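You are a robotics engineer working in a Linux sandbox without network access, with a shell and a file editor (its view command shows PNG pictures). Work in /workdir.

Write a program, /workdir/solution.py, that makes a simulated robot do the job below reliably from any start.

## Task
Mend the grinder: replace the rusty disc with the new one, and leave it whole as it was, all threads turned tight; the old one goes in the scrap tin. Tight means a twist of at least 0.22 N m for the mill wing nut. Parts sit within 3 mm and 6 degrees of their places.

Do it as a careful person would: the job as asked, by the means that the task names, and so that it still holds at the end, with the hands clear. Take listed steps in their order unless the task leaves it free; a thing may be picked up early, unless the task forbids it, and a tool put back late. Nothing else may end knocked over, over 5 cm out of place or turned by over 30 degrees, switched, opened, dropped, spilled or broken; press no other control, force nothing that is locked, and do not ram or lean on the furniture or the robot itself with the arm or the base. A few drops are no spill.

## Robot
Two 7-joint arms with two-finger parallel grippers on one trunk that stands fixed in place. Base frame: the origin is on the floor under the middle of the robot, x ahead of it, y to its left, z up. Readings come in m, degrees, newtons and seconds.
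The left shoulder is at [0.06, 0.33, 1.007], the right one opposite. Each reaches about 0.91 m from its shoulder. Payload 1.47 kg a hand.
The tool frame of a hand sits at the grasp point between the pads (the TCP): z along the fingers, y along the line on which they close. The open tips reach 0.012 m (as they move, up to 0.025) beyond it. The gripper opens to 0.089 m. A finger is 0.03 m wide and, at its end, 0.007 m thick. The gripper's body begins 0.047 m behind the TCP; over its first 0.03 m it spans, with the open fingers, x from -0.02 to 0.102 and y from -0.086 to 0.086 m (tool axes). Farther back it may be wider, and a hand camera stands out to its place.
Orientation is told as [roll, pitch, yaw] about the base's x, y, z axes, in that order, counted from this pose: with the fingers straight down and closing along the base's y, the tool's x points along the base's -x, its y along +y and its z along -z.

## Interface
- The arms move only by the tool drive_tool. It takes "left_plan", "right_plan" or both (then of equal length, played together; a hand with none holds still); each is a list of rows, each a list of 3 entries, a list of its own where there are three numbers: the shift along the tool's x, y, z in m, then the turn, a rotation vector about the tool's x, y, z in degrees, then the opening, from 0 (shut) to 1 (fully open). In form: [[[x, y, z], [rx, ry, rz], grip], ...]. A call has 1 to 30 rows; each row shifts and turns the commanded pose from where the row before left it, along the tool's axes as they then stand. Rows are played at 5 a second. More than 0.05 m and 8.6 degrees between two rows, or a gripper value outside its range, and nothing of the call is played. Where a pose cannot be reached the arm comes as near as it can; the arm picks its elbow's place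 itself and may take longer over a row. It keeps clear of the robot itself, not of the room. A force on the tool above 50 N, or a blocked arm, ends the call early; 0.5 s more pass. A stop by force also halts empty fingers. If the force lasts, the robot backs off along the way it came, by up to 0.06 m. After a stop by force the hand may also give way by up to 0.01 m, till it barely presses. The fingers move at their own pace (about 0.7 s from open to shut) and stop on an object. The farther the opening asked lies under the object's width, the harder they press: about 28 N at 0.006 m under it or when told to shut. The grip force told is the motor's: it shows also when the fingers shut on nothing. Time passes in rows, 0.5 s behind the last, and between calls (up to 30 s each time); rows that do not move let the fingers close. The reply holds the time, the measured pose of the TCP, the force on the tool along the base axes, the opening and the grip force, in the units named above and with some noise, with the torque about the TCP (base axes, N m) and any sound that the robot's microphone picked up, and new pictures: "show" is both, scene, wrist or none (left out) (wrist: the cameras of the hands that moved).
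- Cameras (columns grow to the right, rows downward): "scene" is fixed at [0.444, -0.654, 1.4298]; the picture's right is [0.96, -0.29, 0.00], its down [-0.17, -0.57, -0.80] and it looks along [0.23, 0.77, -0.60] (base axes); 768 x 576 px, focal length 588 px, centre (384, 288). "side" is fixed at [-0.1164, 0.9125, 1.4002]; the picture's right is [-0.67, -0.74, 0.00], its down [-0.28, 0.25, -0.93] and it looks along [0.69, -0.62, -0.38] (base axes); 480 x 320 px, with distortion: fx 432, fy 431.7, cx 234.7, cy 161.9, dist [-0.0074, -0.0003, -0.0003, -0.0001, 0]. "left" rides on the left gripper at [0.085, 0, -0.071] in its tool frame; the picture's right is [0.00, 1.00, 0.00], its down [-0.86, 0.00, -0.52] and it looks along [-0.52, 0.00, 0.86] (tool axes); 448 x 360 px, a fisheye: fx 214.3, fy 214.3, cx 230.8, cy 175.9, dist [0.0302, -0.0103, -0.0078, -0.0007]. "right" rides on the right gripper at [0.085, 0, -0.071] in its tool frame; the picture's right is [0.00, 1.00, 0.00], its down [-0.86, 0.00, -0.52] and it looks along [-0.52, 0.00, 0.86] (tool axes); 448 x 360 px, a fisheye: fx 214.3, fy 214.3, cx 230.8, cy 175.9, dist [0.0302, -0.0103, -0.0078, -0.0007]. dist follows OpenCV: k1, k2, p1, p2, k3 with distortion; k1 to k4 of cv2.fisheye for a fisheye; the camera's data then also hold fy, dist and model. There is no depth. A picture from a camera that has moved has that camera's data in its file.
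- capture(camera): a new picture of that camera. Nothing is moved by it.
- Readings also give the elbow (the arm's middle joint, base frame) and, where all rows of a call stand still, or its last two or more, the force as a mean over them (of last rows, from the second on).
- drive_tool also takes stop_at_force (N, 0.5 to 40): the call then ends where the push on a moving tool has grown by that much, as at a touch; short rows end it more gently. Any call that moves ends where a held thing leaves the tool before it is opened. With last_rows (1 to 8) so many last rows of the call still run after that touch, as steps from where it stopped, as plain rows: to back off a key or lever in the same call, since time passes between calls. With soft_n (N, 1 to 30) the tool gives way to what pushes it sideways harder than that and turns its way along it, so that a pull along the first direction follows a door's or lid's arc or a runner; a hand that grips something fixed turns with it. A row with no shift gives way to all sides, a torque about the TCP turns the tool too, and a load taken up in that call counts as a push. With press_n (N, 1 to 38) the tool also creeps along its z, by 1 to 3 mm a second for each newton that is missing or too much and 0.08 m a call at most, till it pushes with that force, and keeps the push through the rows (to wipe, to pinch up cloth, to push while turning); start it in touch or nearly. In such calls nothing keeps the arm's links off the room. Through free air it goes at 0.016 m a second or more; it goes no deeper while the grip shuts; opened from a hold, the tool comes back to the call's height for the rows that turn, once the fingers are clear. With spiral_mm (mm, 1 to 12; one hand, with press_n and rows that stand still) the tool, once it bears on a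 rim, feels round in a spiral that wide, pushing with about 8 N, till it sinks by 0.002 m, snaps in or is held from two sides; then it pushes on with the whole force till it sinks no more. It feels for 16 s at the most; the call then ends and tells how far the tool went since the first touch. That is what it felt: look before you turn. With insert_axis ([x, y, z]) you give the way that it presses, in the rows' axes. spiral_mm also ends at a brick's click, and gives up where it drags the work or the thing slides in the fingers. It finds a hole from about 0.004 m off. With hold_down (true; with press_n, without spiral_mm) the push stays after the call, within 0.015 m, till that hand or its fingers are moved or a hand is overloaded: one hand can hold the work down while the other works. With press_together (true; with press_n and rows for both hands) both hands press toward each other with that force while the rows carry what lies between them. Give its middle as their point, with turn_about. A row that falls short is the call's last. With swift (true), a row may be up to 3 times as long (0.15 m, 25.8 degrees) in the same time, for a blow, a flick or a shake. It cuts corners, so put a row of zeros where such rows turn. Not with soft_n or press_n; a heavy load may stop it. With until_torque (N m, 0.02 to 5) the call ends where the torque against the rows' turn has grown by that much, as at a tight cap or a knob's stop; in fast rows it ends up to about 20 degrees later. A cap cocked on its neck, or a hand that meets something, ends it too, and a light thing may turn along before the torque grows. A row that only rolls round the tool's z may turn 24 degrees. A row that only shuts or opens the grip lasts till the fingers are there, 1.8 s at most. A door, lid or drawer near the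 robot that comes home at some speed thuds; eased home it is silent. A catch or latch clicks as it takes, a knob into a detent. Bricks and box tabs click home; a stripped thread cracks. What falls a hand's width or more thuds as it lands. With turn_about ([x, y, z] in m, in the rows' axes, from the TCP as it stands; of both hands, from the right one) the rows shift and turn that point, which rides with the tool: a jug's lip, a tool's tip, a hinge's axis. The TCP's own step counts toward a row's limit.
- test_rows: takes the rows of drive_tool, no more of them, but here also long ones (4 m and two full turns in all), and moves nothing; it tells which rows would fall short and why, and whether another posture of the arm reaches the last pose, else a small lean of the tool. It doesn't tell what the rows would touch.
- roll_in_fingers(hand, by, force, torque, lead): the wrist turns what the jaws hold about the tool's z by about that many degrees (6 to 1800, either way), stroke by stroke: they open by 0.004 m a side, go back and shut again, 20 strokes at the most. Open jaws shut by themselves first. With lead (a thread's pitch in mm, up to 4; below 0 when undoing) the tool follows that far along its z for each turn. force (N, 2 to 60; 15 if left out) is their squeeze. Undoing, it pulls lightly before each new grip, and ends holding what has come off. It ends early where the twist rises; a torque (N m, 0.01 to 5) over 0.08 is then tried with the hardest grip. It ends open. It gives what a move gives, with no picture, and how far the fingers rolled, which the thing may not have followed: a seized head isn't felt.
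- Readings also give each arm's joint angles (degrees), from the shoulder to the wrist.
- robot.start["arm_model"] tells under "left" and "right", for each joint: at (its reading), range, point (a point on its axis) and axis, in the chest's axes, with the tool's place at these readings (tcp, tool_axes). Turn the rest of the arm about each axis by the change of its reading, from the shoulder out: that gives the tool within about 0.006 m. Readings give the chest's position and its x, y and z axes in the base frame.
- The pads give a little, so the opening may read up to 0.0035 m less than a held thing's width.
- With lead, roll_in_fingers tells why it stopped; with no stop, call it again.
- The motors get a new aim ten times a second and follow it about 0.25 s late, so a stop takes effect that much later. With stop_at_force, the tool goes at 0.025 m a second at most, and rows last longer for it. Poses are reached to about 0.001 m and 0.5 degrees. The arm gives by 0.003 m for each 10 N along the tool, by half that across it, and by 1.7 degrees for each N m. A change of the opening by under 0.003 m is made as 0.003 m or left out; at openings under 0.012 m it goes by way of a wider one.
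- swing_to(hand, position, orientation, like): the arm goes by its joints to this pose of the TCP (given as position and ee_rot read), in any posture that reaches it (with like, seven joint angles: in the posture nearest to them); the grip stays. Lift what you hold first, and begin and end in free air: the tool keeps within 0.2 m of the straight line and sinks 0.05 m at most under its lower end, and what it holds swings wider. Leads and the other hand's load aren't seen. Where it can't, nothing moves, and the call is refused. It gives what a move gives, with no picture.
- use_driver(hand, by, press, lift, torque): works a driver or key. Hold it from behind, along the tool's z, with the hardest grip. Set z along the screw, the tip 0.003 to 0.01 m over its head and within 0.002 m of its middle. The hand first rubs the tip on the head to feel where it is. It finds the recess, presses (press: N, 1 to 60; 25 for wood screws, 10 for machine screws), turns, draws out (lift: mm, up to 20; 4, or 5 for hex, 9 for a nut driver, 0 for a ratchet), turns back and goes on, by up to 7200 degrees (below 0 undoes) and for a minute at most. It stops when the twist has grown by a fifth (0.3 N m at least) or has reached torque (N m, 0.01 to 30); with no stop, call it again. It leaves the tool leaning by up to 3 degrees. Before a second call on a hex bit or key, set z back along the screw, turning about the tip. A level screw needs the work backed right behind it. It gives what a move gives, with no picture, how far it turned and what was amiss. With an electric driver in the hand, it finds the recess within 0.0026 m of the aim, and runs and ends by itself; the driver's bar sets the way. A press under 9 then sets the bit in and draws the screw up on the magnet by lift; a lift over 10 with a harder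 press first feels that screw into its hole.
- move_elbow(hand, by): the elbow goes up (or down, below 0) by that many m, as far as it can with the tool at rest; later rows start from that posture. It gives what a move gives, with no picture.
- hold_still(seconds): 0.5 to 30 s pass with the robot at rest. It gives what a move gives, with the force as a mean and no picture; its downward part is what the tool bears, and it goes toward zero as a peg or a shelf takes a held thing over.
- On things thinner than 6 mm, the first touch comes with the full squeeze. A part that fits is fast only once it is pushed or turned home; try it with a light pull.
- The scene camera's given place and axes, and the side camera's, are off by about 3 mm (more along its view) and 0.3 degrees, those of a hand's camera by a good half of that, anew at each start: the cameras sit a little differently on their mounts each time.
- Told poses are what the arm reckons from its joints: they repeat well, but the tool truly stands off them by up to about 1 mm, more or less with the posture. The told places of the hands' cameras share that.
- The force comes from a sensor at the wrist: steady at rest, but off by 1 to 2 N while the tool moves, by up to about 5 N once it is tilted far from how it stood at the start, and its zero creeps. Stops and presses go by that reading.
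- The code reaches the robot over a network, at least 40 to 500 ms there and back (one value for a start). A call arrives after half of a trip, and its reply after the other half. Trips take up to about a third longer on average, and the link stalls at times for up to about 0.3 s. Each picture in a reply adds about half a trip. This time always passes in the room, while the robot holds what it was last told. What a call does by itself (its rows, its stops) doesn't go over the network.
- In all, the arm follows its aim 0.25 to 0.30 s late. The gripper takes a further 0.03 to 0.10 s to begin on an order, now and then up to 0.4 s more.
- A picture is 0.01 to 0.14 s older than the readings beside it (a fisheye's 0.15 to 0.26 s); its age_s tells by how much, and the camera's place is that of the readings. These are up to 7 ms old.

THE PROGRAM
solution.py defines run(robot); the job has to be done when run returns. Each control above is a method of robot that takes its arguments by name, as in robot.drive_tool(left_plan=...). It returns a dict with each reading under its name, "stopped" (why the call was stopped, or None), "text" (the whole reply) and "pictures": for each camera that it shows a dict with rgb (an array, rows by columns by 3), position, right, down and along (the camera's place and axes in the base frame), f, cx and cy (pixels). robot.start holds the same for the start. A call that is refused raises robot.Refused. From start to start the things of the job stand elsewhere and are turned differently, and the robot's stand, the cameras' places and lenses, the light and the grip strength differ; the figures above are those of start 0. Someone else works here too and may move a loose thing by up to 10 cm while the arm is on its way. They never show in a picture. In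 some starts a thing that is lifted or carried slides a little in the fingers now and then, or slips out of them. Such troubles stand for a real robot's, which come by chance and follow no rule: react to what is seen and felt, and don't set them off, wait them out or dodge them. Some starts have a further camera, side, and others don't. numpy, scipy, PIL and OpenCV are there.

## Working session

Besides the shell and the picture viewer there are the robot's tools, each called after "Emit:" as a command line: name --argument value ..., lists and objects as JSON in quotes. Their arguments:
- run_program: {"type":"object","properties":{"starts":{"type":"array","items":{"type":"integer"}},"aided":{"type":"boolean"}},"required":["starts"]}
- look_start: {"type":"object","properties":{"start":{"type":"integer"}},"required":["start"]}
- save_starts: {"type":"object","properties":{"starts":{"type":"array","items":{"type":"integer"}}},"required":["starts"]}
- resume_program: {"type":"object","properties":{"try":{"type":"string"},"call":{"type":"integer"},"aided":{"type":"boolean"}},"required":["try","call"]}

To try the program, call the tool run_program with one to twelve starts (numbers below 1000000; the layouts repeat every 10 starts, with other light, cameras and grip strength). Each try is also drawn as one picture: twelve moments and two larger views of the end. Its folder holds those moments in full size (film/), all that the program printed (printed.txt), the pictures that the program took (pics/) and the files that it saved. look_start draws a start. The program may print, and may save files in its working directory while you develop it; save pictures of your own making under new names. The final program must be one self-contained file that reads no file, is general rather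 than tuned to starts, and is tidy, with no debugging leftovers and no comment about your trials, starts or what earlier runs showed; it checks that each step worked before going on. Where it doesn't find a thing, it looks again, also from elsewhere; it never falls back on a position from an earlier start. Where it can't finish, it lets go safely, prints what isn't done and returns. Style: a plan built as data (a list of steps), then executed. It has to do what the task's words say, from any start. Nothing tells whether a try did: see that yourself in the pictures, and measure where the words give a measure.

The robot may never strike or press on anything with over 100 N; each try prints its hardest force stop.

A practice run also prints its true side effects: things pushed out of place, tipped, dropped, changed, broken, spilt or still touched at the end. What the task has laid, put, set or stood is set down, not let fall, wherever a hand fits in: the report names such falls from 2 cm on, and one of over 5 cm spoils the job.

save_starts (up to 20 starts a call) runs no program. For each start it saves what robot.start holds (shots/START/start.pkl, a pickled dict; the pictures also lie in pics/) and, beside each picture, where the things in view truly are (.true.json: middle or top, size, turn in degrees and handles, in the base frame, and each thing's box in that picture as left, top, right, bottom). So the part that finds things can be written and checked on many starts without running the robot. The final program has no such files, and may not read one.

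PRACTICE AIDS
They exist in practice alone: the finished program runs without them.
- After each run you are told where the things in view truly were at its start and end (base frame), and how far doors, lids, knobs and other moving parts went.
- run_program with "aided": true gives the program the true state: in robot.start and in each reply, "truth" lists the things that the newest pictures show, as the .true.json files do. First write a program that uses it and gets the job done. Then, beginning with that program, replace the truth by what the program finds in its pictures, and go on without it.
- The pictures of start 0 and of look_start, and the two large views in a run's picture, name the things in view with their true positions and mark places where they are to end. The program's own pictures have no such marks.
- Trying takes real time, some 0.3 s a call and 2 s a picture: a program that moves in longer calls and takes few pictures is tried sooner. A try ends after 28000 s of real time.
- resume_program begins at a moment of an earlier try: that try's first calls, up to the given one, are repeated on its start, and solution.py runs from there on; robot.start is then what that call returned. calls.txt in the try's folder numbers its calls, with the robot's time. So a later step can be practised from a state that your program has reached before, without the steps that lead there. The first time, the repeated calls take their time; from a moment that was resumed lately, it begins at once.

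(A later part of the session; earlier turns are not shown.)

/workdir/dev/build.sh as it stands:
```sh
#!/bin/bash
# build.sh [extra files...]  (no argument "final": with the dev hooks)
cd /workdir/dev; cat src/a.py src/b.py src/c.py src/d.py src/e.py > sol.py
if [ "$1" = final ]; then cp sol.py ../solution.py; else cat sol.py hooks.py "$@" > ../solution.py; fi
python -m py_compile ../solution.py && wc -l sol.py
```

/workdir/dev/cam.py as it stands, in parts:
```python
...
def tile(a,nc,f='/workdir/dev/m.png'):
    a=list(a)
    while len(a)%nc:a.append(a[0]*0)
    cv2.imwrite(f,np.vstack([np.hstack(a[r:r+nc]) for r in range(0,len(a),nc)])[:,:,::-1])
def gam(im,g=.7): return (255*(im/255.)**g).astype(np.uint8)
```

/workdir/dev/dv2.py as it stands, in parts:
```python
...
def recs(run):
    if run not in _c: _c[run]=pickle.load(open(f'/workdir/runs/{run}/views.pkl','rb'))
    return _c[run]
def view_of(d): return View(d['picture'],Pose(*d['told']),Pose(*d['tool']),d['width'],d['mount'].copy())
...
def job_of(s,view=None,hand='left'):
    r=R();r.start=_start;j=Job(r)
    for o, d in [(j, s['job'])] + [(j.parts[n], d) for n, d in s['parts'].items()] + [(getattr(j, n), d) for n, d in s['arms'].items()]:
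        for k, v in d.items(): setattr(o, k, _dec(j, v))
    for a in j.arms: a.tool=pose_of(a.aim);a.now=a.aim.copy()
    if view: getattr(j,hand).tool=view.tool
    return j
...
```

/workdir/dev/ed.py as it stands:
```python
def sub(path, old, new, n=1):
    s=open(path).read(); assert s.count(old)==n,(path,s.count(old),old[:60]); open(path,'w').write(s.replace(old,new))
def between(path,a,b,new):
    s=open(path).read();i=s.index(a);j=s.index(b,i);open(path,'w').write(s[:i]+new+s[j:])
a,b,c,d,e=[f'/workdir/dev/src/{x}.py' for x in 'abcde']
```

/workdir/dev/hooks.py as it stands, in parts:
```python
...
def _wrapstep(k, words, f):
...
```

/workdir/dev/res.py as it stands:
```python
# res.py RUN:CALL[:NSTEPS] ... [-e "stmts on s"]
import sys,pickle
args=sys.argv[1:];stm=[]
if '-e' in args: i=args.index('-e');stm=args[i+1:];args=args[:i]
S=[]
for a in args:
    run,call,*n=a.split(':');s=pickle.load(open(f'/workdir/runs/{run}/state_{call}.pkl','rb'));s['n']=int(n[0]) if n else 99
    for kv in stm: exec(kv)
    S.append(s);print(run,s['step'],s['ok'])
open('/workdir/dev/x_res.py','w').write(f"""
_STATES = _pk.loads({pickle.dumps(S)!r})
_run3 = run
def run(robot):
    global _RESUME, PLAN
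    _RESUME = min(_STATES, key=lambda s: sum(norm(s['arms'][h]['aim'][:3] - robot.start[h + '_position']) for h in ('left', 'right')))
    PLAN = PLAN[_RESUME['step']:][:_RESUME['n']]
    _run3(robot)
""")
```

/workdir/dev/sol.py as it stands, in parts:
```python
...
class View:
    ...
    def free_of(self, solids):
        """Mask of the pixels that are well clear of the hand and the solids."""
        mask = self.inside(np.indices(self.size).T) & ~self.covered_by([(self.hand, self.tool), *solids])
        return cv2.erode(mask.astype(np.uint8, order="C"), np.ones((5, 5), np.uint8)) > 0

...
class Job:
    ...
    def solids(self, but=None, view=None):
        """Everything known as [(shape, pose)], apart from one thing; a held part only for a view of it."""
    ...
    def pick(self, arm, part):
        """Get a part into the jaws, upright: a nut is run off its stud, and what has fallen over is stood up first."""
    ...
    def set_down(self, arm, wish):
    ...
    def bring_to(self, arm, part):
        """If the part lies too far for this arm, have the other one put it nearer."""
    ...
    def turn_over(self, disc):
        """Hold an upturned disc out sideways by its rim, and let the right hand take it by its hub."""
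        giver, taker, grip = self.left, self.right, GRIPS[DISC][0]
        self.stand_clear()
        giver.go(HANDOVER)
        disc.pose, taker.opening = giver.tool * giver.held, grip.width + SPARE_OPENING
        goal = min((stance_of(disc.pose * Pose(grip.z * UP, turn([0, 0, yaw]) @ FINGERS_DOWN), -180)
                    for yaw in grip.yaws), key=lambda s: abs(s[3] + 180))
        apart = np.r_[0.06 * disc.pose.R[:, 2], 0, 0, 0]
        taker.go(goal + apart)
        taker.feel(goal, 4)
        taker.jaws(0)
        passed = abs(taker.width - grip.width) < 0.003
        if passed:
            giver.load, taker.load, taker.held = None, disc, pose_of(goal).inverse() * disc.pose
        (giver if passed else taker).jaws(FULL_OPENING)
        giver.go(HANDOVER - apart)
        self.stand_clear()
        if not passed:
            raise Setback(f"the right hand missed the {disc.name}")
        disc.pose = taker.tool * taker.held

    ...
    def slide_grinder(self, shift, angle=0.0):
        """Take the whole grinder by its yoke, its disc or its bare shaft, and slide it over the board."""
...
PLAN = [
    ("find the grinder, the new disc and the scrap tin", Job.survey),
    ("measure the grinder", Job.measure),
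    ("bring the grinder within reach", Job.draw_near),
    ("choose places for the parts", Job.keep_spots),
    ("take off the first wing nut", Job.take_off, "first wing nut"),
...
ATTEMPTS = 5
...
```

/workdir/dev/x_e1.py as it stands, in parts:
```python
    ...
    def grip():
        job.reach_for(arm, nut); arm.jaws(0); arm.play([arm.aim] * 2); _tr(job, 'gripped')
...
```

```bash
cd /workdir/dev; cat ../runs/036_start135/printed.txt; cut -c1-250 ../runs/036_start135/log.txt | grep -v "share 0.[0-6]" | head -70
```

```text
The grinder is mended and the rusty disc lies in the scrap tin.
--- recover
1 442s l play<go<let_go n2 [734.2 391.1 918.8] y183 e[22.2 31.6 -39.4][0.1 -0.0 -0.2] F[0.0 -0.8 -2.8] T0.00 w28.0 j-3 
!!! recover Setback the left arm fell short of its aim
!!! recover the left arm fell short of its aim
=== put on the new disc (t=442, call 1)
2 443s l play<go<travel n2 [733.5 390.6 925.7] y185 e[-0.0 -0.3 -0.6][-0.2 0.1 0.3] F[0.4 -0.7 -2.4] T0.01 w28.0 j-2 
3 LOOK 0 search<find_grinder<reach_for_shaft
4 450s l play<go<travel n4 [733.6 391.0 875.9] y194 e[-0.1 0.1 0.6][-0.1 0.0 -0.2] F[0.2 -0.5 0.1] T0.00 w29.6 j-2 
5 453s l play<feel<reach_for_shaft n9 [734.0 391.4 843.6] y194 e[0.3 0.5 0.3][-0.2 -0.0 -0.2] F[0.2 -0.5 0.4] T0.00 w29.6 j-2 
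6 454s l play<jaws<slide_grinder n1 [734.0 391.6 843.8] y194 e[0.3 0.7 0.5][-0.2 0.1 0.2] F[-0.3 0.2 2.9] T-0.03 w28.0 j-1 
7 458s l play<feel<slide_grinder n19 [744.1 454.4 843.7] y194 e[0.1 -8.5 0.4][-0.1 -0.0 -0.3] F[-0.2 -7.6 2.7] T0.11 w28.0 j-7 
8 459s l play<slide_grinder<slide_away_from n1 [743.7 454.2 843.7] y194 e[-0.4 -0.2 0.0][-0.0 0.1 0.1] F[1.0 0.5 0.6] T-0.01 w28.0 j-7 
9 460s l play<jaws<let_go n1 [743.7 453.7 843.5] y194 e[-0.4 -0.7 -0.2][-0.0 0.1 0.1] F[0.5 -0.7 0.2] T0.01 w45.6 j-7 
10 461s l play<go<let_go n2 [743.5 453.5 875.7] y194 e[-0.6 -0.9 0.0][-0.0 0.1 0.1] F[0.2 -0.8 0.3] T0.00 w45.6 j-7 
11 LOOK 1 slide_grinder<slide_away_from<make_room
    fit fit_one<sight_grinder<slide_grinder B [743.2 452.4 731.3] y-73.4 t0.0 share 0.70 moved [0.6 -0.5 0.0] ERR [0.2 -0.6 1.8] y2.6 t0
12 466s l play<go<travel n20 [718.6 291.4 786.2] y116 e[0.5 -1.3 -0.1][0.2 0.1 -0.3] F[0.7 -0.8 0.3] T0.00 w88.4 j-1 
13 LOOK 2 reach_for<pick<insert
14 482s l play<go<travel n11 [718.4 292.0 925.6] y177 e[0.3 -0.7 -0.7][0.2 -0.1 0.0] F[0.3 -0.7 0.4] T0.00 w88.4 j5 
15 LOOK 3 search<find_part<reach_for
    fit fit_one<sight_grinder<sight_part B [743.4 452.1 731.3] y-73.4 t0.0 share 0.73 moved [0.1 -0.3 0.0] ERR [0.4 -0.9 1.8] y2.6 t0
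    fit fit_one<sight_mounted<sight_part D [743.4 452.1 810.7] y-74.7 t0.0 share 0.88 moved [0.0 0.0 0.4] ERR [0.4 -1.9 2.2] y1.3 t0
16 485s l play<go<travel n11 [742.9 451.5 879.2] y136 e[-0.5 -0.6 -0.1][-0.1 -0.0 0.1] F[0.3 -0.8 0.4] T0.01 w46.4 j-11 
17 LOOK 4 reach_for<pick<insert
    fit fit_one<sight_grinder<sight_part B [743.2 452.4 731.3] y-73.3 t0.0 share 0.75 moved [-0.2 0.3 0.0] ERR [0.2 -0.6 1.8] y2.7 t0
    fit fit_one<sight_mounted<sight_part D [743.1 452.4 810.1] y-75.6 t0.0 share 0.70 moved [-0.1 0.0 -0.2] ERR [0.1 -1.6 1.6] y0.4 t0
18 486s l play<go<reach_for n2 [743.6 452.2 872.7] y136 e[0.4 -0.2 0.4][-0.2 -0.0 0.1] F[0.3 -0.5 0.2] T0.00 w46.4 j-11 
19 488s l play<feel<reach_for n7 [743.5 452.1 847.7] y136 e[0.3 -0.3 0.4][-0.2 -0.0 0.1] F[0.2 -0.6 0.2] T0.01 w46.4 j-11 
20 490s l play<jaws<take n1 [743.6 452.4 847.4] y136 e[0.4 0.0 0.1][-0.2 0.1 0.2] F[0.6 0.2 0.3] T0.00 w28.0 j-11 
21 492s l play<feel<take n9 [743.6 452.3 880.1] y136 e[0.4 -0.1 0.8][-0.2 0.1 0.1] F[0.3 -0.7 -2.8] T0.00 w28.0 j-11 
22 495s l play<go<travel n14 [743.6 452.3 886.7] y197 e[0.1 -0.2 0.3][-0.1 0.1 0.1] F[0.3 -0.5 -2.5] T0.00 w28.0 j-7 
23 LOOK 5 insert<put_on<run
    fit fit_one<measure<sight_held D [742.7 451.3 849.1] y-13.4 t0.7 share 0.89 moved [0.9 0.0 1.2] ERR [0.8 -0.7 0.6] y0.6 t0
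24 497s l play<go<insert n2 [743.7 452.2 879.2] y197 e[0.0 -0.0 0.5][0.1 -0.0 -0.2] F[0.3 -0.5 -2.3] T0.00 w28.0 j-7 
25 499s l play<feel<insert n9 [744.1 452.9 856.7] y197 e[0.4 0.7 13.0][0.1 -0.1 -0.2] F[1.1 0.5 -3.0] T0.00 w28.0 j-7 stopped in row 8 (left hand): the force on the tool changed by as much as was asked; the commanded pose now lies on the row's line, 
26 505s l play<insert<put_on n3 [744.7 453.5 846.5] y197 e[0.6 0.6 -10.2][-0.1 -0.2 -0.1] F[0.6 -0.2 0.7] T-0.02 w28.0 j-7 stopped in row 3 (left hand): it sank and bears again, or is held from two sides; the commanded pose is now the measured one
27 506s l play<jaws<let_go n1 [744.7 453.4 846.4] y197 e[0.0 -0.1 -0.1][0.0 0.0 0.0] F[0.2 -0.9 0.1] T0.01 w45.6 j-7 
28 507s l play<go<let_go n2 [745.2 453.9 878.0] y197 e[0.5 0.4 -0.5][0.0 0.1 0.0] F[0.3 -0.7 0.1] T0.00 w45.6 j-8 
29 LOOK 6 confirm_seated<put_on<run
    fit fit_one<sight_grinder<sight_part B [743.3 452.3 731.3] y-73.3 t0.0 share 0.84 moved [0.2 -0.3 0.0] ERR [0.3 -0.7 1.8] y-0.3 t0
    fit fit_one<sight_mounted<sight_part D [743.3 452.3 809.2] y-74.1 t0.0 share 0.74 moved [0.0 0.0 -0.1] ERR [-0.7 -0.7 0.7] y-1.1 t0
mount [ 0.23  1.77  0.5  -0.06  0.03 -0.03] real 145 sim 506.8
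```

```bash
cd /workdir/dev; cat > x_flip.py <<'E'

def _flip(job):
    disc = job.parts['rusty disc']; arm = job.left
    job.slide_grinder(np.array([-0.01, 0.04]))
    job.pick(arm, disc); job.turn_over(disc); job.bring_to(arm, disc); job.pick(arm, disc); job.set_down(arm, job.right.shoulder)
PLAN[9] = ('flip', _wrapstep(9, 'flip', _flip)); ATTEMPTS = 1
E
python res.py 033_start137:209:1 && ./build.sh x_flip.py x_res.py
```

```text
033_start137 9 True
1694 sol.py
```

Emit:
resume_program --try "033_start137" --call 209 --aided true

```text
start 137: the program ran to its end; ended at 468 s after 47 calls; force stops 0; side effects: none; picture: runs/037_start137/film.png
truly, at the start (base frame, m): spare corn grinder middle [0.728, 0.316, 0.801], turned -113.0 degrees; fixed grinding ring middle [0.744, 0.31, 0.804], turned -113.0 degrees; new disc middle [0.612, -0.011, 0.74], turned 27.0 degrees; brass thrust cup middle [0.744, 0.31, 0.838], turned -113.0 degrees; red mill yoke middle [0.744, 0.31, 0.865], turned -113.0 degrees; mill wing nut middle [0.77, 0.37, 0.867], turned -113.0 degrees; mill wing nut middle [0.717, 0.249, 0.867], turned -113.0 degrees; rusty disc middle [0.744, 0.31, 0.819], turned -113.0 degrees; scrap tin top [0.767, -0.143, 0.734], turned -85.0 degrees
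truly, at the end (base frame, m): spare corn grinder middle [0.696, 0.349, 0.801], turned -112.0 degrees; fixed grinding ring middle [0.712, 0.343, 0.804], turned -112.0 degrees; new disc middle [0.612, -0.011, 0.74], turned 27.0 degrees; brass thrust cup middle [0.731, 0.461, 0.738], turned -4.0 degrees; red mill yoke middle [0.701, 0.519, 0.747], turned -163.0 degrees; mill wing nut middle [0.641, 0.57, 0.741], turned 83.0 degrees; mill wing nut middle [0.671, 0.441, 0.741], turned 101.0 degrees; rusty disc middle [0.632, 0.092, 0.74], turned 127.0 degrees; scrap tin top [0.767, -0.143, 0.734], turned -85.0 degrees; mill board middle [0.716, 0.199, 0.725], turned -85.0 degrees; scrap tin middle [0.767, -0.143, 0.741], turned -85.0 degrees; corn mill leaflet middle [1.086, 0.095, 0.853], turned -75.0 degrees
The grinder is mended and the rusty disc lies in the scrap tin.
```

```bash
cd /workdir/dev; cat ../runs/037_start137/printed.txt; cut -c1-290 ../runs/037_start137/log.txt | grep -v "share 0.[0-6]" | head -70
```

```text
The grinder is mended and the rusty disc lies in the scrap tin.
=== flip (t=0, call 0)
1 372s l play<go<travel n14 [719.4 308.2 924.7] y178 e[-0.4 -0.2 -0.3][0.1 0.1 0.3] F[-0.1 0.0 -0.1] T-0.01 w88.8 j2 
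2 LOOK 0 search<find_grinder<reach_for_shaft
    fit fit_one<sight_grinder<search B [720.6 308.3 730.0] y-112.4 t0.0 share 0.74 moved [0.8 -0.1 0.0] ERR [-1.4 -1.7 0.5] y-0.4 t0
3 381s l play<go<travel n8 [719.8 308.7 874.4] y158 e[-0.8 0.4 0.4][0.2 -0.1 0.1] F[0.1 0.2 0.1] T-0.01 w30.0 j-1 
4 383s l play<feel<reach_for_shaft n9 [720.6 308.4 841.9] y158 e[0.0 0.1 -0.1][0.2 0.0 0.1] F[0.2 -0.2 0.3] T0.00 w30.0 j-1 
5 384s l play<jaws<slide_grinder n1 [720.8 309.1 841.6] y158 e[0.2 0.8 -0.4][0.2 0.0 0.1] F[1.3 1.9 0.1] T-0.01 w12.0 j-1 
6 387s l play<feel<slide_grinder n11 [711.0 342.5 841.4] y157 e[0.9 -7.8 -0.6][-0.2 0.1 -0.5] F[0.5 -6.3 0.2] T0.05 w12.0 j-4 
7 388s l play<slide_grinder<run n1 [711.0 342.4 841.4] y157 e[0.0 -0.1 0.0][0.0 0.0 0.0] F[0.6 -0.2 0.1] T0.01 w12.0 j-4 
8 389s l play<jaws<let_go n1 [711.0 342.4 841.4] y157 e[0.0 -0.1 0.0][0.1 0.0 0.0] F[0.0 0.0 0.1] T-0.01 w29.6 j-4 
9 390s l play<go<let_go n2 [711.5 342.8 874.0] y157 e[0.5 0.3 0.6][0.1 0.0 0.0] F[0.1 0.1 0.1] T-0.02 w29.6 j-4 
10 LOOK 1 slide_grinder<run<run
    fit fit_one<sight_grinder<slide_grinder B [711.2 341.8 730.0] y-112.3 t0.0 share 0.76 moved [0.2 -0.7 0.0] ERR [-0.8 -1.2 0.5] y-0.3 t0
11 395s l play<go<travel n19 [628.1 96.8 785.0] y113 e[-0.2 -0.2 0.0][-0.0 -0.1 -0.1] F[-0.2 -0.1 0.1] T0.00 w88.4 j11 
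12 LOOK 2 reach_for<pick<run
    fit fit_one<fit_loose<sight_loose D [627.9 97.4 751.0] y-13.2 t180.0 share 0.95 moved [-0.4 0.4 0.0] ERR [-1.1 -0.6 0.5] y-6.2 t180
13 397s l play<go<reach_for n3 [638.1 64.5 776.8] y107 e[0.0 0.6 -1.2][-0.1 -0.0 0.1] F[0.0 0.0 0.1] T-0.01 w88.4 j13 
14 398s l play<feel<reach_for n7 [638.3 64.1 753.0] y107 e[0.2 0.2 0.0][-0.0 -0.0 0.1] F[0.0 0.1 0.2] T0.00 w88.4 j14 
15 401s l play<feel<reach_for n9 [628.1 97.9 753.6] y107 e[0.2 0.5 0.6][-0.0 0.1 0.0] F[-0.1 0.1 0.3] T0.00 w88.4 j10 
16 402s l play<jaws<take n1 [627.9 97.6 753.1] y107 e[-0.0 0.2 0.1][-0.0 -0.1 -0.0] F[0.0 0.0 0.3] T0.00 w87.2 j10 
17 403s l play<feel<take n2 [627.7 97.3 756.8] y107 e[-0.2 -0.1 -1.2][-0.0 0.0 0.0] F[-0.3 -0.1 -2.8] T-0.01 w87.2 j10 
18 408s l play<go<travel n19 [379.1 379.0 1060.4] y107 e[-0.9 -1.0 0.4][-0.0 0.0 0.0] F[-0.3 0.0 -2.6] T-0.01 w87.2 j-10 
19 412s l play<go<turn_over n17 [420.4 20.6 1058.6] y180 e[0.4 0.6 -1.4][-0.1 -0.3 0.4] F[-0.5 -0.6 -3.0] T0.13 w87.2 j-0  lean[-0 -90] J[-0 -7 12 142 98 83 -46]
20 416s r play<go<turn_over n19 [420.0 -78.4 1058.8] y-150 e[-0.2 0.1 1.1][-0.1 0.3 0.4] F[-0.9 -1.4 -1.8] T-0.13 w46.4 j22  lean[1 91] J[22 -8 -20 144 90 87 -76]
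21 420s r play<feel<turn_over n15 [419.9 -17.7 1059.2] y-150 e[-0.6 0.8 0.9][-0.0 0.2 0.3] F[-1.2 -1.8 -1.8] T-0.16 w46.4 j26  lean[1 91] J[26 -7 -14 142 99 80 -77]
22 421s r play<jaws<turn_over n1 [420.1 -17.9 1059.2] y-150 e[-0.4 0.6 0.9][-0.1 -0.5 0.0] F[-0.7 -0.9 -1.8] T-0.17 w29.6 j26  lean[-0 91] J[26 -6 -14 142 98 81 -76]
23 422s l play<jaws<turn_over n1 [420.3 20.3 1058.5] y180 e[0.1 0.1 -0.9][0.3 0.6 -0.4] F[0.7 -1.0 -2.6] T0.15 w88.8 j-0  lean[0 -90] J[-0 -7 12 142 99 83 -46]
24 423s l play<go<turn_over n3 [419.6 79.5 1060.6] y180 e[-0.6 -0.5 0.1][0.3 0.5 -0.3] F[-0.3 -1.0 -0.3] T0.10 w88.8 j-5  lean[0 -90] J[-5 -8 6 144 91 90 -46]
25 428s l play<go<travel n24 [379.9 379.9 1059.8] y180 e[-0.1 -0.1 -0.2][-0.0 0.1 0.1] F[-0.1 -0.1 0.1] T0.00 w88.8 j-21 
26 434s r play<go<travel n26 [379.6 -380.3 1061.8] y-150 e[-0.4 -0.3 1.8][0.1 0.1 -0.3] F[-0.4 -0.1 -2.1] T0.01 w28.0 j8 
27 439s r play<go<travel n21 [630.4 92.8 793.7] y-144 e[-0.8 1.0 1.7][-0.1 -0.1 0.1] F[-0.5 -0.1 -2.0] T0.01 w28.0 j34 
28 LOOK 3 set_down<bring_to<run
    fit fit_one<measure<sight_held D [630.9 92.6 756.0] y-53.6 t0.9 share 0.90 moved [-0.2 -0.2 -0.6] ERR [1.8 1.5 -1.5] y0.4 t2
29 440s r play<go<set_down n2 [633.2 93.7 790.6] y-144 e[0.2 0.4 1.1][-0.1 -0.2 0.1] F[-0.6 -0.1 -2.2] T0.00 w28.0 j34 
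30 443s r play<feel<set_down n8 [632.6 93.2 766.6] y-144 e[-0.4 -0.1 7.1][-0.1 -0.2 0.1] F[-0.4 0.1 -1.7] T0.00 w28.0 j34 stopped in row 8 (right hand): the force on the tool changed by as much as was asked; the commanded pose now lies on the row's line, as far along as t
31 444s r play<jaws<let_go n1 [632.7 93.3 766.6] y-144 e[0.1 0.1 0.0][0.0 0.0 0.0] F[-0.3 0.0 0.7] T0.00 w45.6 j34 
32 445s r play<go<let_go n2 [631.7 92.6 798.8] y-144 e[-0.2 -0.1 0.2][0.0 0.0 0.0] F[-0.7 0.0 0.6] T0.01 w45.6 j34 
33 LOOK 4 set_down<bring_to<run
    fit fit_one<fit_loose<sight_loose D [632.7 93.1 727.4] y-54.1 t0.0 share 0.79 moved [-1.0 -0.1 -2.6] ERR [1.7 2.1 -2.1] y-0.1 t0
34 450s r play<go<travel n20 [379.1 -380.3 1059.8] y-144 e[-0.9 -0.3 -0.2][0.1 0.4 0.0] F[-0.4 0.0 0.8] T0.01 w45.6 j6 
35 455s l play<go<travel n22 [632.8 93.1 798.1] y156 e[0.1 -0.0 -0.9][-0.0 -0.1 0.0] F[-0.1 -0.3 0.1] T0.00 w46.4 j3 
36 LOOK 5 reach_for<pick<run
    fit fit_one<fit_loose<sight_loose D [630.1 90.6 730.0] y-53.1 t0.0 share 0.77 moved [0.5 0.5 0.0] ERR [-0.9 -0.4 0.5] y0.9 t0
37 457s l play<go<reach_for n2 [630.3 91.3 792.4] y157 e[0.2 0.7 0.4][0.1 0.0 0.0] F[0.0 0.0 0.1] T0.00 w46.4 j4 
38 459s l play<feel<reach_for n7 [630.3 90.7 766.9] y157 e[0.2 0.1 -0.1][0.1 0.0 0.0] F[-0.1 0.0 0.3] T-0.02 w46.4 j4 
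39 460s l play<jaws<take n1 [630.3 90.7 766.9] y157 e[0.2 0.1 -0.1][-0.0 0.0 0.0] F[-0.5 0.4 0.6] T-0.03 w28.0 j4 
40 461s l play<feel<take n2 [629.5 91.1 770.7] y157 e[-0.6 0.5 -1.3][-0.0 -0.1 0.0] F[-0.2 -0.2 -2.3] T-0.02 w28.0 j4 
41 462s l play<go<travel n2 [631.4 91.6 792.3] y158 e[0.2 -0.2 0.4][0.1 0.2 -0.1] F[-0.3 0.0 -2.5] T-0.01 w28.0 j4 
42 LOOK 6 set_down<run<run
43 463s l play<go<set_down n2 [630.6 92.3 789.2] y158 e[-0.0 0.6 -0.0][0.1 0.1 -0.0] F[0.0 -0.3 -2.6] T-0.01 w28.0 j4 
44 466s l play<feel<set_down n8 [631.3 91.8 766.8] y157 e[0.7 0.1 7.6][-0.4 0.0 -0.0] F[-0.1 -0.2 -2.0] T0.00 w28.0 j5 stopped in row 8 (left hand): the force on the tool changed by as much as was asked; the commanded pose now lies on the row's line, as far along as th
45 466s l play<jaws<let_go n1 [629.9 92.1 767.0] y157 e[-1.4 0.3 0.2][0.0 0.0 0.0] F[-0.2 -0.2 0.1] T0.00 w45.6 j5 
46 468s l play<go<let_go n2 [630.1 92.0 799.5] y157 e[-1.2 0.2 0.7][0.0 0.0 0.1] F[-0.2 -0.2 0.0] T0.01 w45.6 j4 
47 LOOK 7 set_down<run<run
    fit fit_one<fit_loose<sight_loose D [630.7 91.3 730.0] y2.8 t0.0 share 0.78 moved [0.3 -0.5 0.0] ERR [-1.3 -0.7 0.5] y-4.2 t0
mount [-0.36  0.79  1.73 -0.14 -0.14 -0.01] real 143 sim 467.5
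```

```bash
cd /workdir/dev; python - <<'E'
from ed import *
sub(e,'''        passed = abs(taker.width - grip.width) < 0.003''','''        passed = abs(taker.width - grip.width) < 0.005''')
E
python res.py 033_start130:163:1 033_start132:201:1 033_start133:221:1 033_start137:424:1 && ./build.sh x_top.py x_res.py
```

```text
033_start130 6 True
033_start132 8 True
033_start133 9 True
033_start137 14 True
1694 sol.py
```

Emit:
resume_program --try "033_start133" --call 221 --aided true

```text
start 133: the program ran to its end; ended at 2208 s after 309 calls; force stops 0; side effects: none; picture: runs/038_start133/film.png
truly, at the start (base frame, m): spare corn grinder middle [0.723, 0.168, 0.801], turned -64.0 degrees; fixed grinding ring middle [0.738, 0.176, 0.804], turned -64.0 degrees; new disc middle [0.578, -0.026, 0.74], turned 106.0 degrees; brass thrust cup middle [0.738, 0.176, 0.838], turned -64.0 degrees; red mill yoke middle [0.738, 0.176, 0.865], turned -64.0 degrees; mill wing nut middle [0.709, 0.235, 0.867], turned -64.0 degrees; mill wing nut middle [0.768, 0.117, 0.867], turned -64.0 degrees; rusty disc middle [0.738, 0.176, 0.819], turned -64.0 degrees; scrap tin top [0.703, -0.248, 0.734], turned -92.0 degrees
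truly, at the end (base frame, m): spare corn grinder middle [0.727, 0.295, 0.801], turned -62.0 degrees; fixed grinding ring middle [0.743, 0.303, 0.804], turned -62.0 degrees; new disc middle [0.669, 0.266, 0.8], turned 29.0 degrees; brass thrust cup middle [0.582, 0.34, 0.738], turned -14.0 degrees; red mill yoke middle [0.682, 0.42, 0.747], turned 38.0 degrees; mill wing nut middle [0.681, 0.339, 0.741], turned -90.0 degrees; mill wing nut middle [0.604, 0.44, 0.741], turned -79.0 degrees; rusty disc middle [0.602, -0.129, 0.74], turned -70.0 degrees; scrap tin top [0.703, -0.248, 0.734], turned -92.0 degrees
put on the new disc: the new disc slipped out of the fingers
put on the new disc: the fingers met something beside the shaft
put on the new disc: the fingers met something beside the shaft
put on the new disc: the new disc slipped out of the fingers
put on the new disc: the fingers met something beside the shaft
put on the new disc: the fingers met something beside the shaft
put on the new disc: the fingers met something beside the shaft
put on the new disc: the new disc is nowhere to be seen
put on the new disc: the new disc is nowhere to be seen
put on the new disc: the new disc is nowhere to be seen
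put on the new disc: the grinder can't be slid clear of the new disc
put on the new disc: the grinder can't be slid clear of the new disc
Not done: put on the new disc
```

```bash
cd /workdir/dev; grep -n "DROP\|!!!\|look_round" ../runs/038_start133/log.txt | grep -v " l play" | cut -c1-170 | head -40; grep "sight_perched" ../runs/038_start133/log.txt | cut -c1-170 | head -45
```

```text
77:DROP new disc r 21 [('[-29 -41 85]', 118.0, 43)]
78:!!! Setback the new disc slipped out of the fingers
371:26 LOOK 7 look_round<find_part<recover
373:28 LOOK 8 look_round<find_part<recover
375:30 LOOK 9 look_round<find_part<recover
390:!!! recover Setback the fingers met something beside the shaft
682:49 LOOK 17 look_round<find_part<recover
684:51 LOOK 18 look_round<find_part<recover
686:53 LOOK 19 look_round<find_part<recover
701:!!! recover Setback the fingers met something beside the shaft
791:DROP new disc r 8 [('[-4 -43 90]', 25.0, 37)]
792:!!! Setback the new disc slipped out of the fingers
1063:98 LOOK 32 look_round<find_part<recover
1065:100 LOOK 33 look_round<find_part<recover
1067:102 LOOK 34 look_round<find_part<recover
1082:!!! recover Setback the fingers met something beside the shaft
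1341:121 LOOK 42 look_round<find_part<recover
1343:123 LOOK 43 look_round<find_part<recover
1345:125 LOOK 44 look_round<find_part<recover
1361:!!! Setback the fingers met something beside the shaft
1370:!!! Setback the fingers met something beside the shaft
1689:161 LOOK 56 look_round<find_part<reach_for
1691:163 LOOK 57 look_round<find_part<reach_for
1693:165 LOOK 58 look_round<find_part<reach_for
2025:!!! Setback the new disc is nowhere to be seen
2350:202 LOOK 73 look_round<find_part<recover
2352:204 LOOK 74 look_round<find_part<recover
2354:206 LOOK 75 look_round<find_part<recover
2718:!!! recover Setback the new disc is nowhere to be seen
3043:243 LOOK 90 look_round<find_part<recover
3045:245 LOOK 91 look_round<find_part<recover
3047:247 LOOK 92 look_round<find_part<recover
3378:!!! recover Setback the new disc is nowhere to be seen
3669:284 LOOK 107 look_round<find_part<recover
3671:286 LOOK 108 look_round<find_part<recover
3673:288 LOOK 109 look_round<find_part<recover
3683:!!! recover Setback the grinder can't be slid clear of the new disc
3996:303 LOOK 116 look_round<find_part<recover
3998:305 LOOK 117 look_round<find_part<recover
4000:307 LOOK 118 look_round<find_part<recover
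    fit sight_perched<find_part<recover D [639.7 227.0 877.9] y-49.8 t32.6 share 0.25 moved [1.3 -0.3 0.2] ERR [-1.8 23.4 70.7] y12.2 t43
    fit sight_perched<find_part<recover D [639.9 227.4 878.6] y-38.2 t32.3 share 0.21 moved [1.5 0.0 0.9] ERR [-1.8 23.7 71.4] y23.8 t43
    fit sight_perched<find_part<recover D [640.0 226.3 880.3] y-13.6 t31.3 share 0.21 moved [1.6 -1.0 2.6] ERR [-1.4 22.9 73.2] y-11.6 t43
    fit sight_perched<find_part<recover D [631.1 227.9 868.5] y-18.0 t43.9 share 0.25 moved [-0.9 0.4 -0.0] ERR [-8.5 23.0 60.1] y-16.0 t43
    fit sight_perched<find_part<recover D [631.1 228.1 868.7] y-8.6 t43.8 share 0.23 moved [-0.9 0.5 0.2] ERR [-8.6 23.2 60.3] y-6.6 t43
    fit sight_perched<find_part<recover D [630.8 227.9 868.4] y6.2 t43.7 share 0.23 moved [-1.3 0.4 -0.2] ERR [-8.9 23.0 59.9] y8.2 t43
    fit sight_perched<find_part<recover D [631.2 227.9 868.6] y-18.0 t44.0 share 0.25 moved [-1.0 0.7 -0.1] ERR [-8.4 23.0 60.1] y-16.0 t43
    fit sight_perched<find_part<recover D [631.1 228.0 868.7] y-8.7 t43.8 share 0.22 moved [-1.2 0.9 -0.0] ERR [-8.6 23.2 60.2] y-6.7 t43
    fit sight_perched<find_part<recover D [630.7 227.9 868.4] y5.1 t43.7 share 0.24 moved [-1.5 0.8 -0.2] ERR [-9.0 23.1 60.0] y7.1 t43
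    fit sight_perched<find_part<recover D [634.8 221.6 866.1] y-56.0 t34.5 share 0.22 moved [-0.2 0.0 0.6] ERR [-5.1 18.1 56.8] y-1.0 t34
    fit sight_perched<find_part<recover D [634.6 221.8 866.0] y-29.2 t33.5 share 0.21 moved [-0.5 0.1 0.5] ERR [-5.5 18.3 56.8] y25.8 t34
    fit sight_perched<find_part<recover D [633.2 222.3 865.5] y-7.5 t32.9 share 0.23 moved [-1.8 0.7 0.0] ERR [-6.7 19.0 56.3] y-12.5 t34
    fit sight_perched<find_part<recover D [633.6 224.4 867.7] y-122.1 t38.4 share 0.23 moved [1.0 1.1 2.8] ERR [-6.3 20.2 57.9] y-7.1 t34
    fit sight_perched<find_part<recover D [634.1 224.2 867.9] y-105.2 t38.3 share 0.21 moved [1.5 0.9 3.1] ERR [-5.9 20.0 58.2] y9.8 t34
    fit sight_perched<find_part<recover D [633.0 223.8 866.2] y-75.2 t38.1 share 0.25 moved [0.4 0.6 1.3] ERR [-6.8 19.7 56.5] y-20.2 t34
    fit sight_perched<find_part<recover D [634.8 221.5 866.0] y-56.3 t33.9 share 0.23 moved [0.0 -0.1 0.2] ERR [-5.2 18.0 56.7] y-1.3 t34
    fit sight_perched<find_part<recover D [634.5 221.8 866.0] y-28.8 t33.7 share 0.20 moved [-0.2 0.3 0.2] ERR [-5.5 18.3 56.7] y26.2 t34
    fit sight_perched<find_part<recover D [633.2 222.4 865.6] y-7.5 t33.1 share 0.22 moved [-1.5 0.8 -0.3] ERR [-6.7 19.0 56.4] y-12.5 t34
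    fit sight_perched<find_part<recover D [711.6 105.8 903.9] y-142.7 t57.1 share 0.24 moved [-0.8 0.1 -0.9] ERR [14.9 -9.5 88.6] y12.3 t37
    fit sight_perched<find_part<recover D [710.6 103.7 905.8] y-132.6 t58.5 share 0.23 moved [-1.9 -2.0 1.0] ERR [13.8 -11.5 90.2] y22.4 t37
    fit sight_perched<find_part<recover D [711.6 105.6 904.1] y-116.2 t57.4 share 0.24 moved [-0.9 -0.1 -0.7] ERR [14.7 -9.8 88.7] y-21.2 t37
    fit sight_perched<find_part<recover D [711.6 105.7 904.0] y-143.1 t56.4 share 0.25 moved [-1.2 0.1 -0.7] ERR [14.9 -9.7 88.8] y11.9 t37
    fit sight_perched<find_part<recover D [711.6 105.2 904.1] y-132.4 t57.7 share 0.22 moved [-1.2 -0.4 -0.6] ERR [14.6 -10.2 88.7] y22.6 t37
    fit sight_perched<find_part<recover D [711.6 105.6 904.0] y-116.2 t57.5 share 0.24 moved [-1.2 0.0 -0.7] ERR [14.7 -9.8 88.7] y-21.2 t37
    fit sight_perched<find_part<recover D [709.4 103.2 906.6] y-143.8 t57.5 share 0.28 moved [-2.4 -0.6 1.7] ERR [13.0 -11.8 91.2] y11.2 t37
    fit sight_perched<find_part<recover D [709.5 102.9 906.9] y-131.3 t58.1 share 0.25 moved [-2.4 -0.9 1.9] ERR [13.0 -12.1 91.4] y23.7 t37
    fit sight_perched<find_part<recover D [710.5 103.1 905.8] y-119.7 t58.7 share 0.22 moved [-1.4 -0.7 0.9] ERR [13.9 -11.9 90.3] y-24.7 t37
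    fit sight_perched<find_part<recover D [696.7 124.3 813.3] y122.9 t35.3 share 0.70 moved [2.2 0.8 -1.1] ERR [0.2 1.7 -0.1] y-22.1 t36
    fit sight_perched<find_part<recover D [695.5 123.7 814.9] y138.8 t40.2 share 0.57 moved [1.1 0.1 0.4] ERR [-1.5 0.5 0.9] y-6.2 t36
    fit sight_perched<find_part<recover D [695.5 123.7 814.7] y146.2 t40.2 share 0.56 moved [1.1 0.1 0.3] ERR [-1.5 0.5 0.7] y1.2 t36
    fit sight_perched<find_part<recover D [696.5 124.3 813.1] y-40.2 t35.3 share 0.80 moved [1.2 0.7 -2.3] ERR [0.1 1.6 -0.3] y-5.2 t36
    fit sight_perched<find_part<recover D [696.6 124.3 813.1] y-39.6 t35.3 share 0.80 moved [1.2 0.7 -2.3] ERR [0.1 1.6 -0.3] y-4.6 t36
    fit sight_perched<find_part<recover D [696.6 124.3 813.1] y-38.9 t35.3 share 0.79 moved [1.2 0.7 -2.3] ERR [0.1 1.6 -0.3] y-3.9 t36
    fit sight_perched<find_part<recover D [696.7 124.3 813.3] y122.9 t35.3 share 0.70 moved [1.8 0.7 -0.7] ERR [0.2 1.7 -0.1] y-22.1 t36
    fit sight_perched<find_part<recover D [696.6 124.3 813.1] y140.2 t35.3 share 0.80 moved [1.7 0.6 -0.9] ERR [0.1 1.6 -0.3] y-4.8 t36
    fit sight_perched<find_part<recover D [696.6 124.3 813.1] y140.9 t35.3 share 0.79 moved [1.7 0.6 -0.9] ERR [0.1 1.6 -0.3] y-4.1 t36
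    fit sight_perched<find_part<reach_for D [608.7 118.6 813.2] y-4.1 t24.3 share 0.32 moved [-2.7 -2.0 -1.8] ERR [-3.1 0.7 22.8] y27.9 t28
    fit sight_perched<find_part<reach_for D [612.6 118.8 817.6] y9.3 t24.9 share 0.35 moved [1.1 -1.8 2.5] ERR [0.6 0.7 27.1] y-18.7 t28
    fit sight_perched<find_part<reach_for D [609.8 119.0 814.8] y28.4 t25.7 share 0.34 moved [-1.6 -1.6 -0.3] ERR [-2.2 1.0 24.2] y0.4 t28
    fit sight_perched<find_part<reach_for D [608.0 118.8 810.4] y175.0 t21.6 share 0.32 moved [-3.8 -2.0 -3.2] ERR [-3.5 0.3 20.2] y27.0 t28
    fit sight_perched<find_part<reach_for D [612.5 118.8 817.5] y-170.8 t24.8 share 0.35 moved [0.6 -2.1 3.8] ERR [0.5 0.7 27.0] y-18.8 t28
    fit sight_perched<find_part<reach_for D [612.2 118.8 816.9] y-148.6 t24.2 share 0.34 moved [0.3 -2.1 3.2] ERR [0.3 0.6 26.5] y3.4 t28
    fit sight_perched<find_part<reach_for D [607.5 119.1 808.6] y172.3 t20.8 share 0.35 moved [-4.0 -1.5 -4.3] ERR [-4.0 0.2 18.5] y24.3 t28
    fit sight_perched<find_part<reach_for D [612.1 118.6 816.9] y-171.2 t24.2 share 0.34 moved [0.5 -1.9 4.0] ERR [0.2 0.5 26.5] y-19.2 t28
    fit sight_perched<find_part<reach_for D [610.7 119.0 815.6] y-150.8 t25.3 share 0.34 moved [-0.9 -1.6 2.7] ERR [-1.4 1.0 25.1] y1.2 t28
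```

```bash
cd /workdir/dev; cat > t41.py <<'E'
from dv2 import *
ims=[];R_=recs('038_start133')
for k0 in (7,32,56):
    for k in (k0,k0+1,k0+2):
        d=R_[k];v=view_of(d);j=job_of(d['state'],v);others=j.solids(j.parts['new disc'])
        im=gam(v.picture['rgb'],.75).copy();m=v.materials['steel']&v.free_of([])
        e=m&~(cv2.erode(m.astype(np.uint8),None)>0);im[e&v.free_of(others)]=(255,0,255);im[e&~v.free_of(others)]=(0,255,0);ims.append(im)
tile(ims,3)
E
python t41.py
```

```text
(no output)
```

View /workdir/dev/m.png

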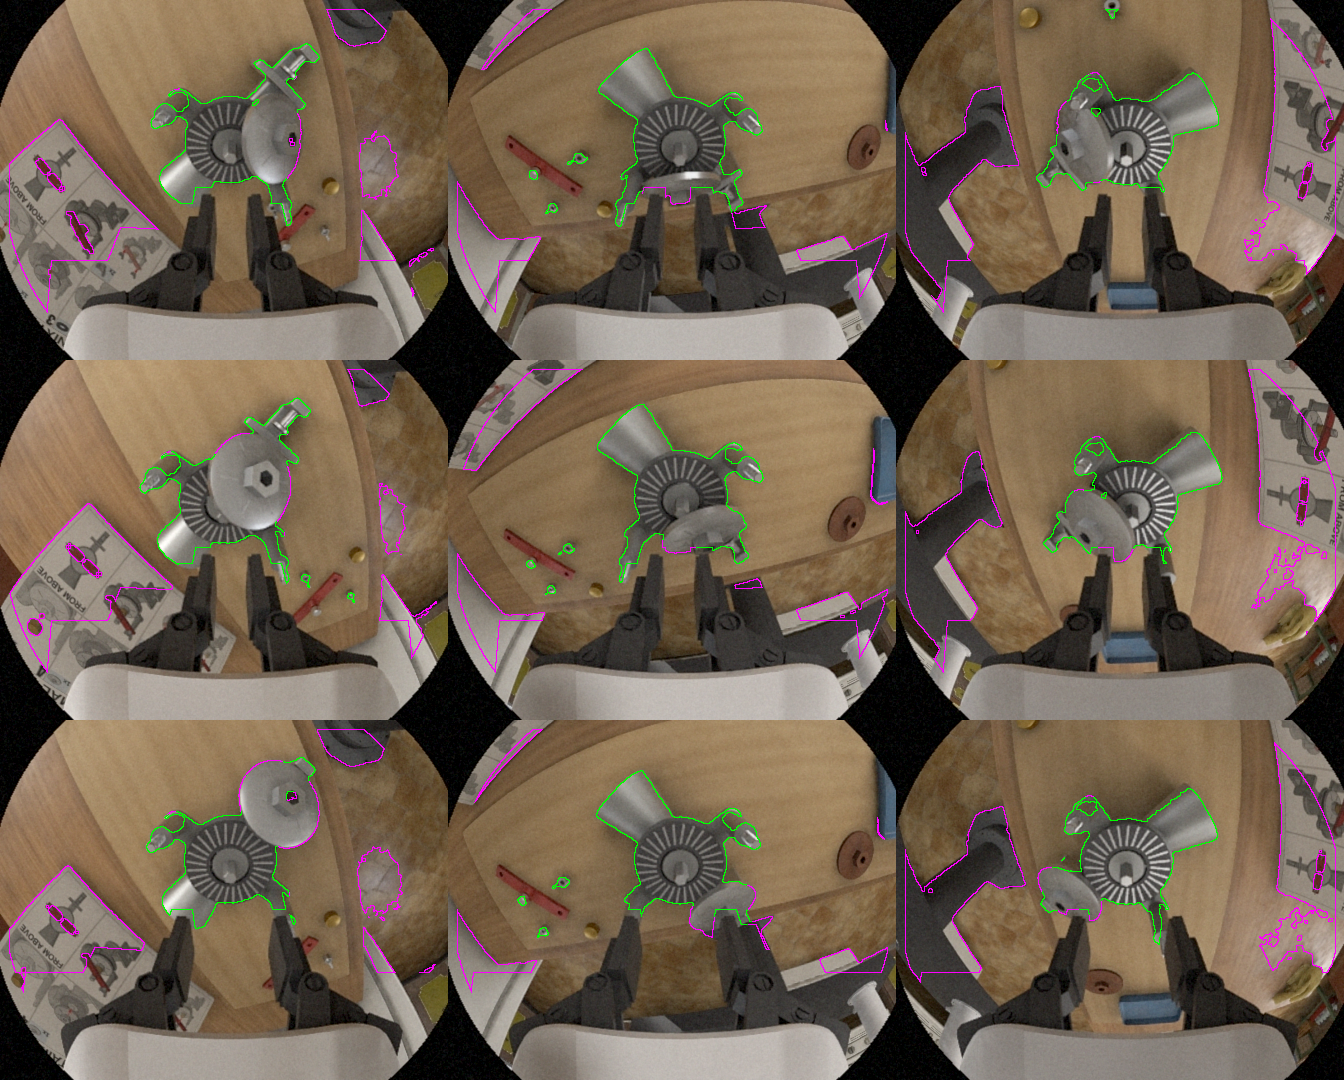

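```bash
cd /workdir/dev; cat > t42.py <<'E'
from dv2 import *
import time,sys
def mask_of(view, material, thr):
    grey = np.log(cv2.GaussianBlur(view.colour[..., 0], (0, 0), 0.7) + 1)
    flat = cv2.morphologyEx(grey, cv2.MORPH_GRADIENT, np.ones((3, 3), np.uint8)) < thr
    return cv2.morphologyEx((view.materials[material] & flat).astype(np.uint8), cv2.MORPH_OPEN, np.ones((5, 5), np.uint8))
if __name__=='__main__':
  ims=[];R_=recs('038_start133')
  for k0 in (7,32,56):
    for k in (k0,k0+1,k0+2):
        d=R_[k];v=view_of(d);j=job_of(d['state'],v)
        im=gam(v.picture['rgb'],.75).copy();m=mask_of(v,'steel',float(sys.argv[1]))>0
        im[m]=im[m]*.5+(100,0,100);ims.append(cv2.resize(im[20:260,80:380],None,fx=1.5,fy=1.5))
  tile(ims,3)
E
python t42.py 0.13
```

```text
(no output)
```

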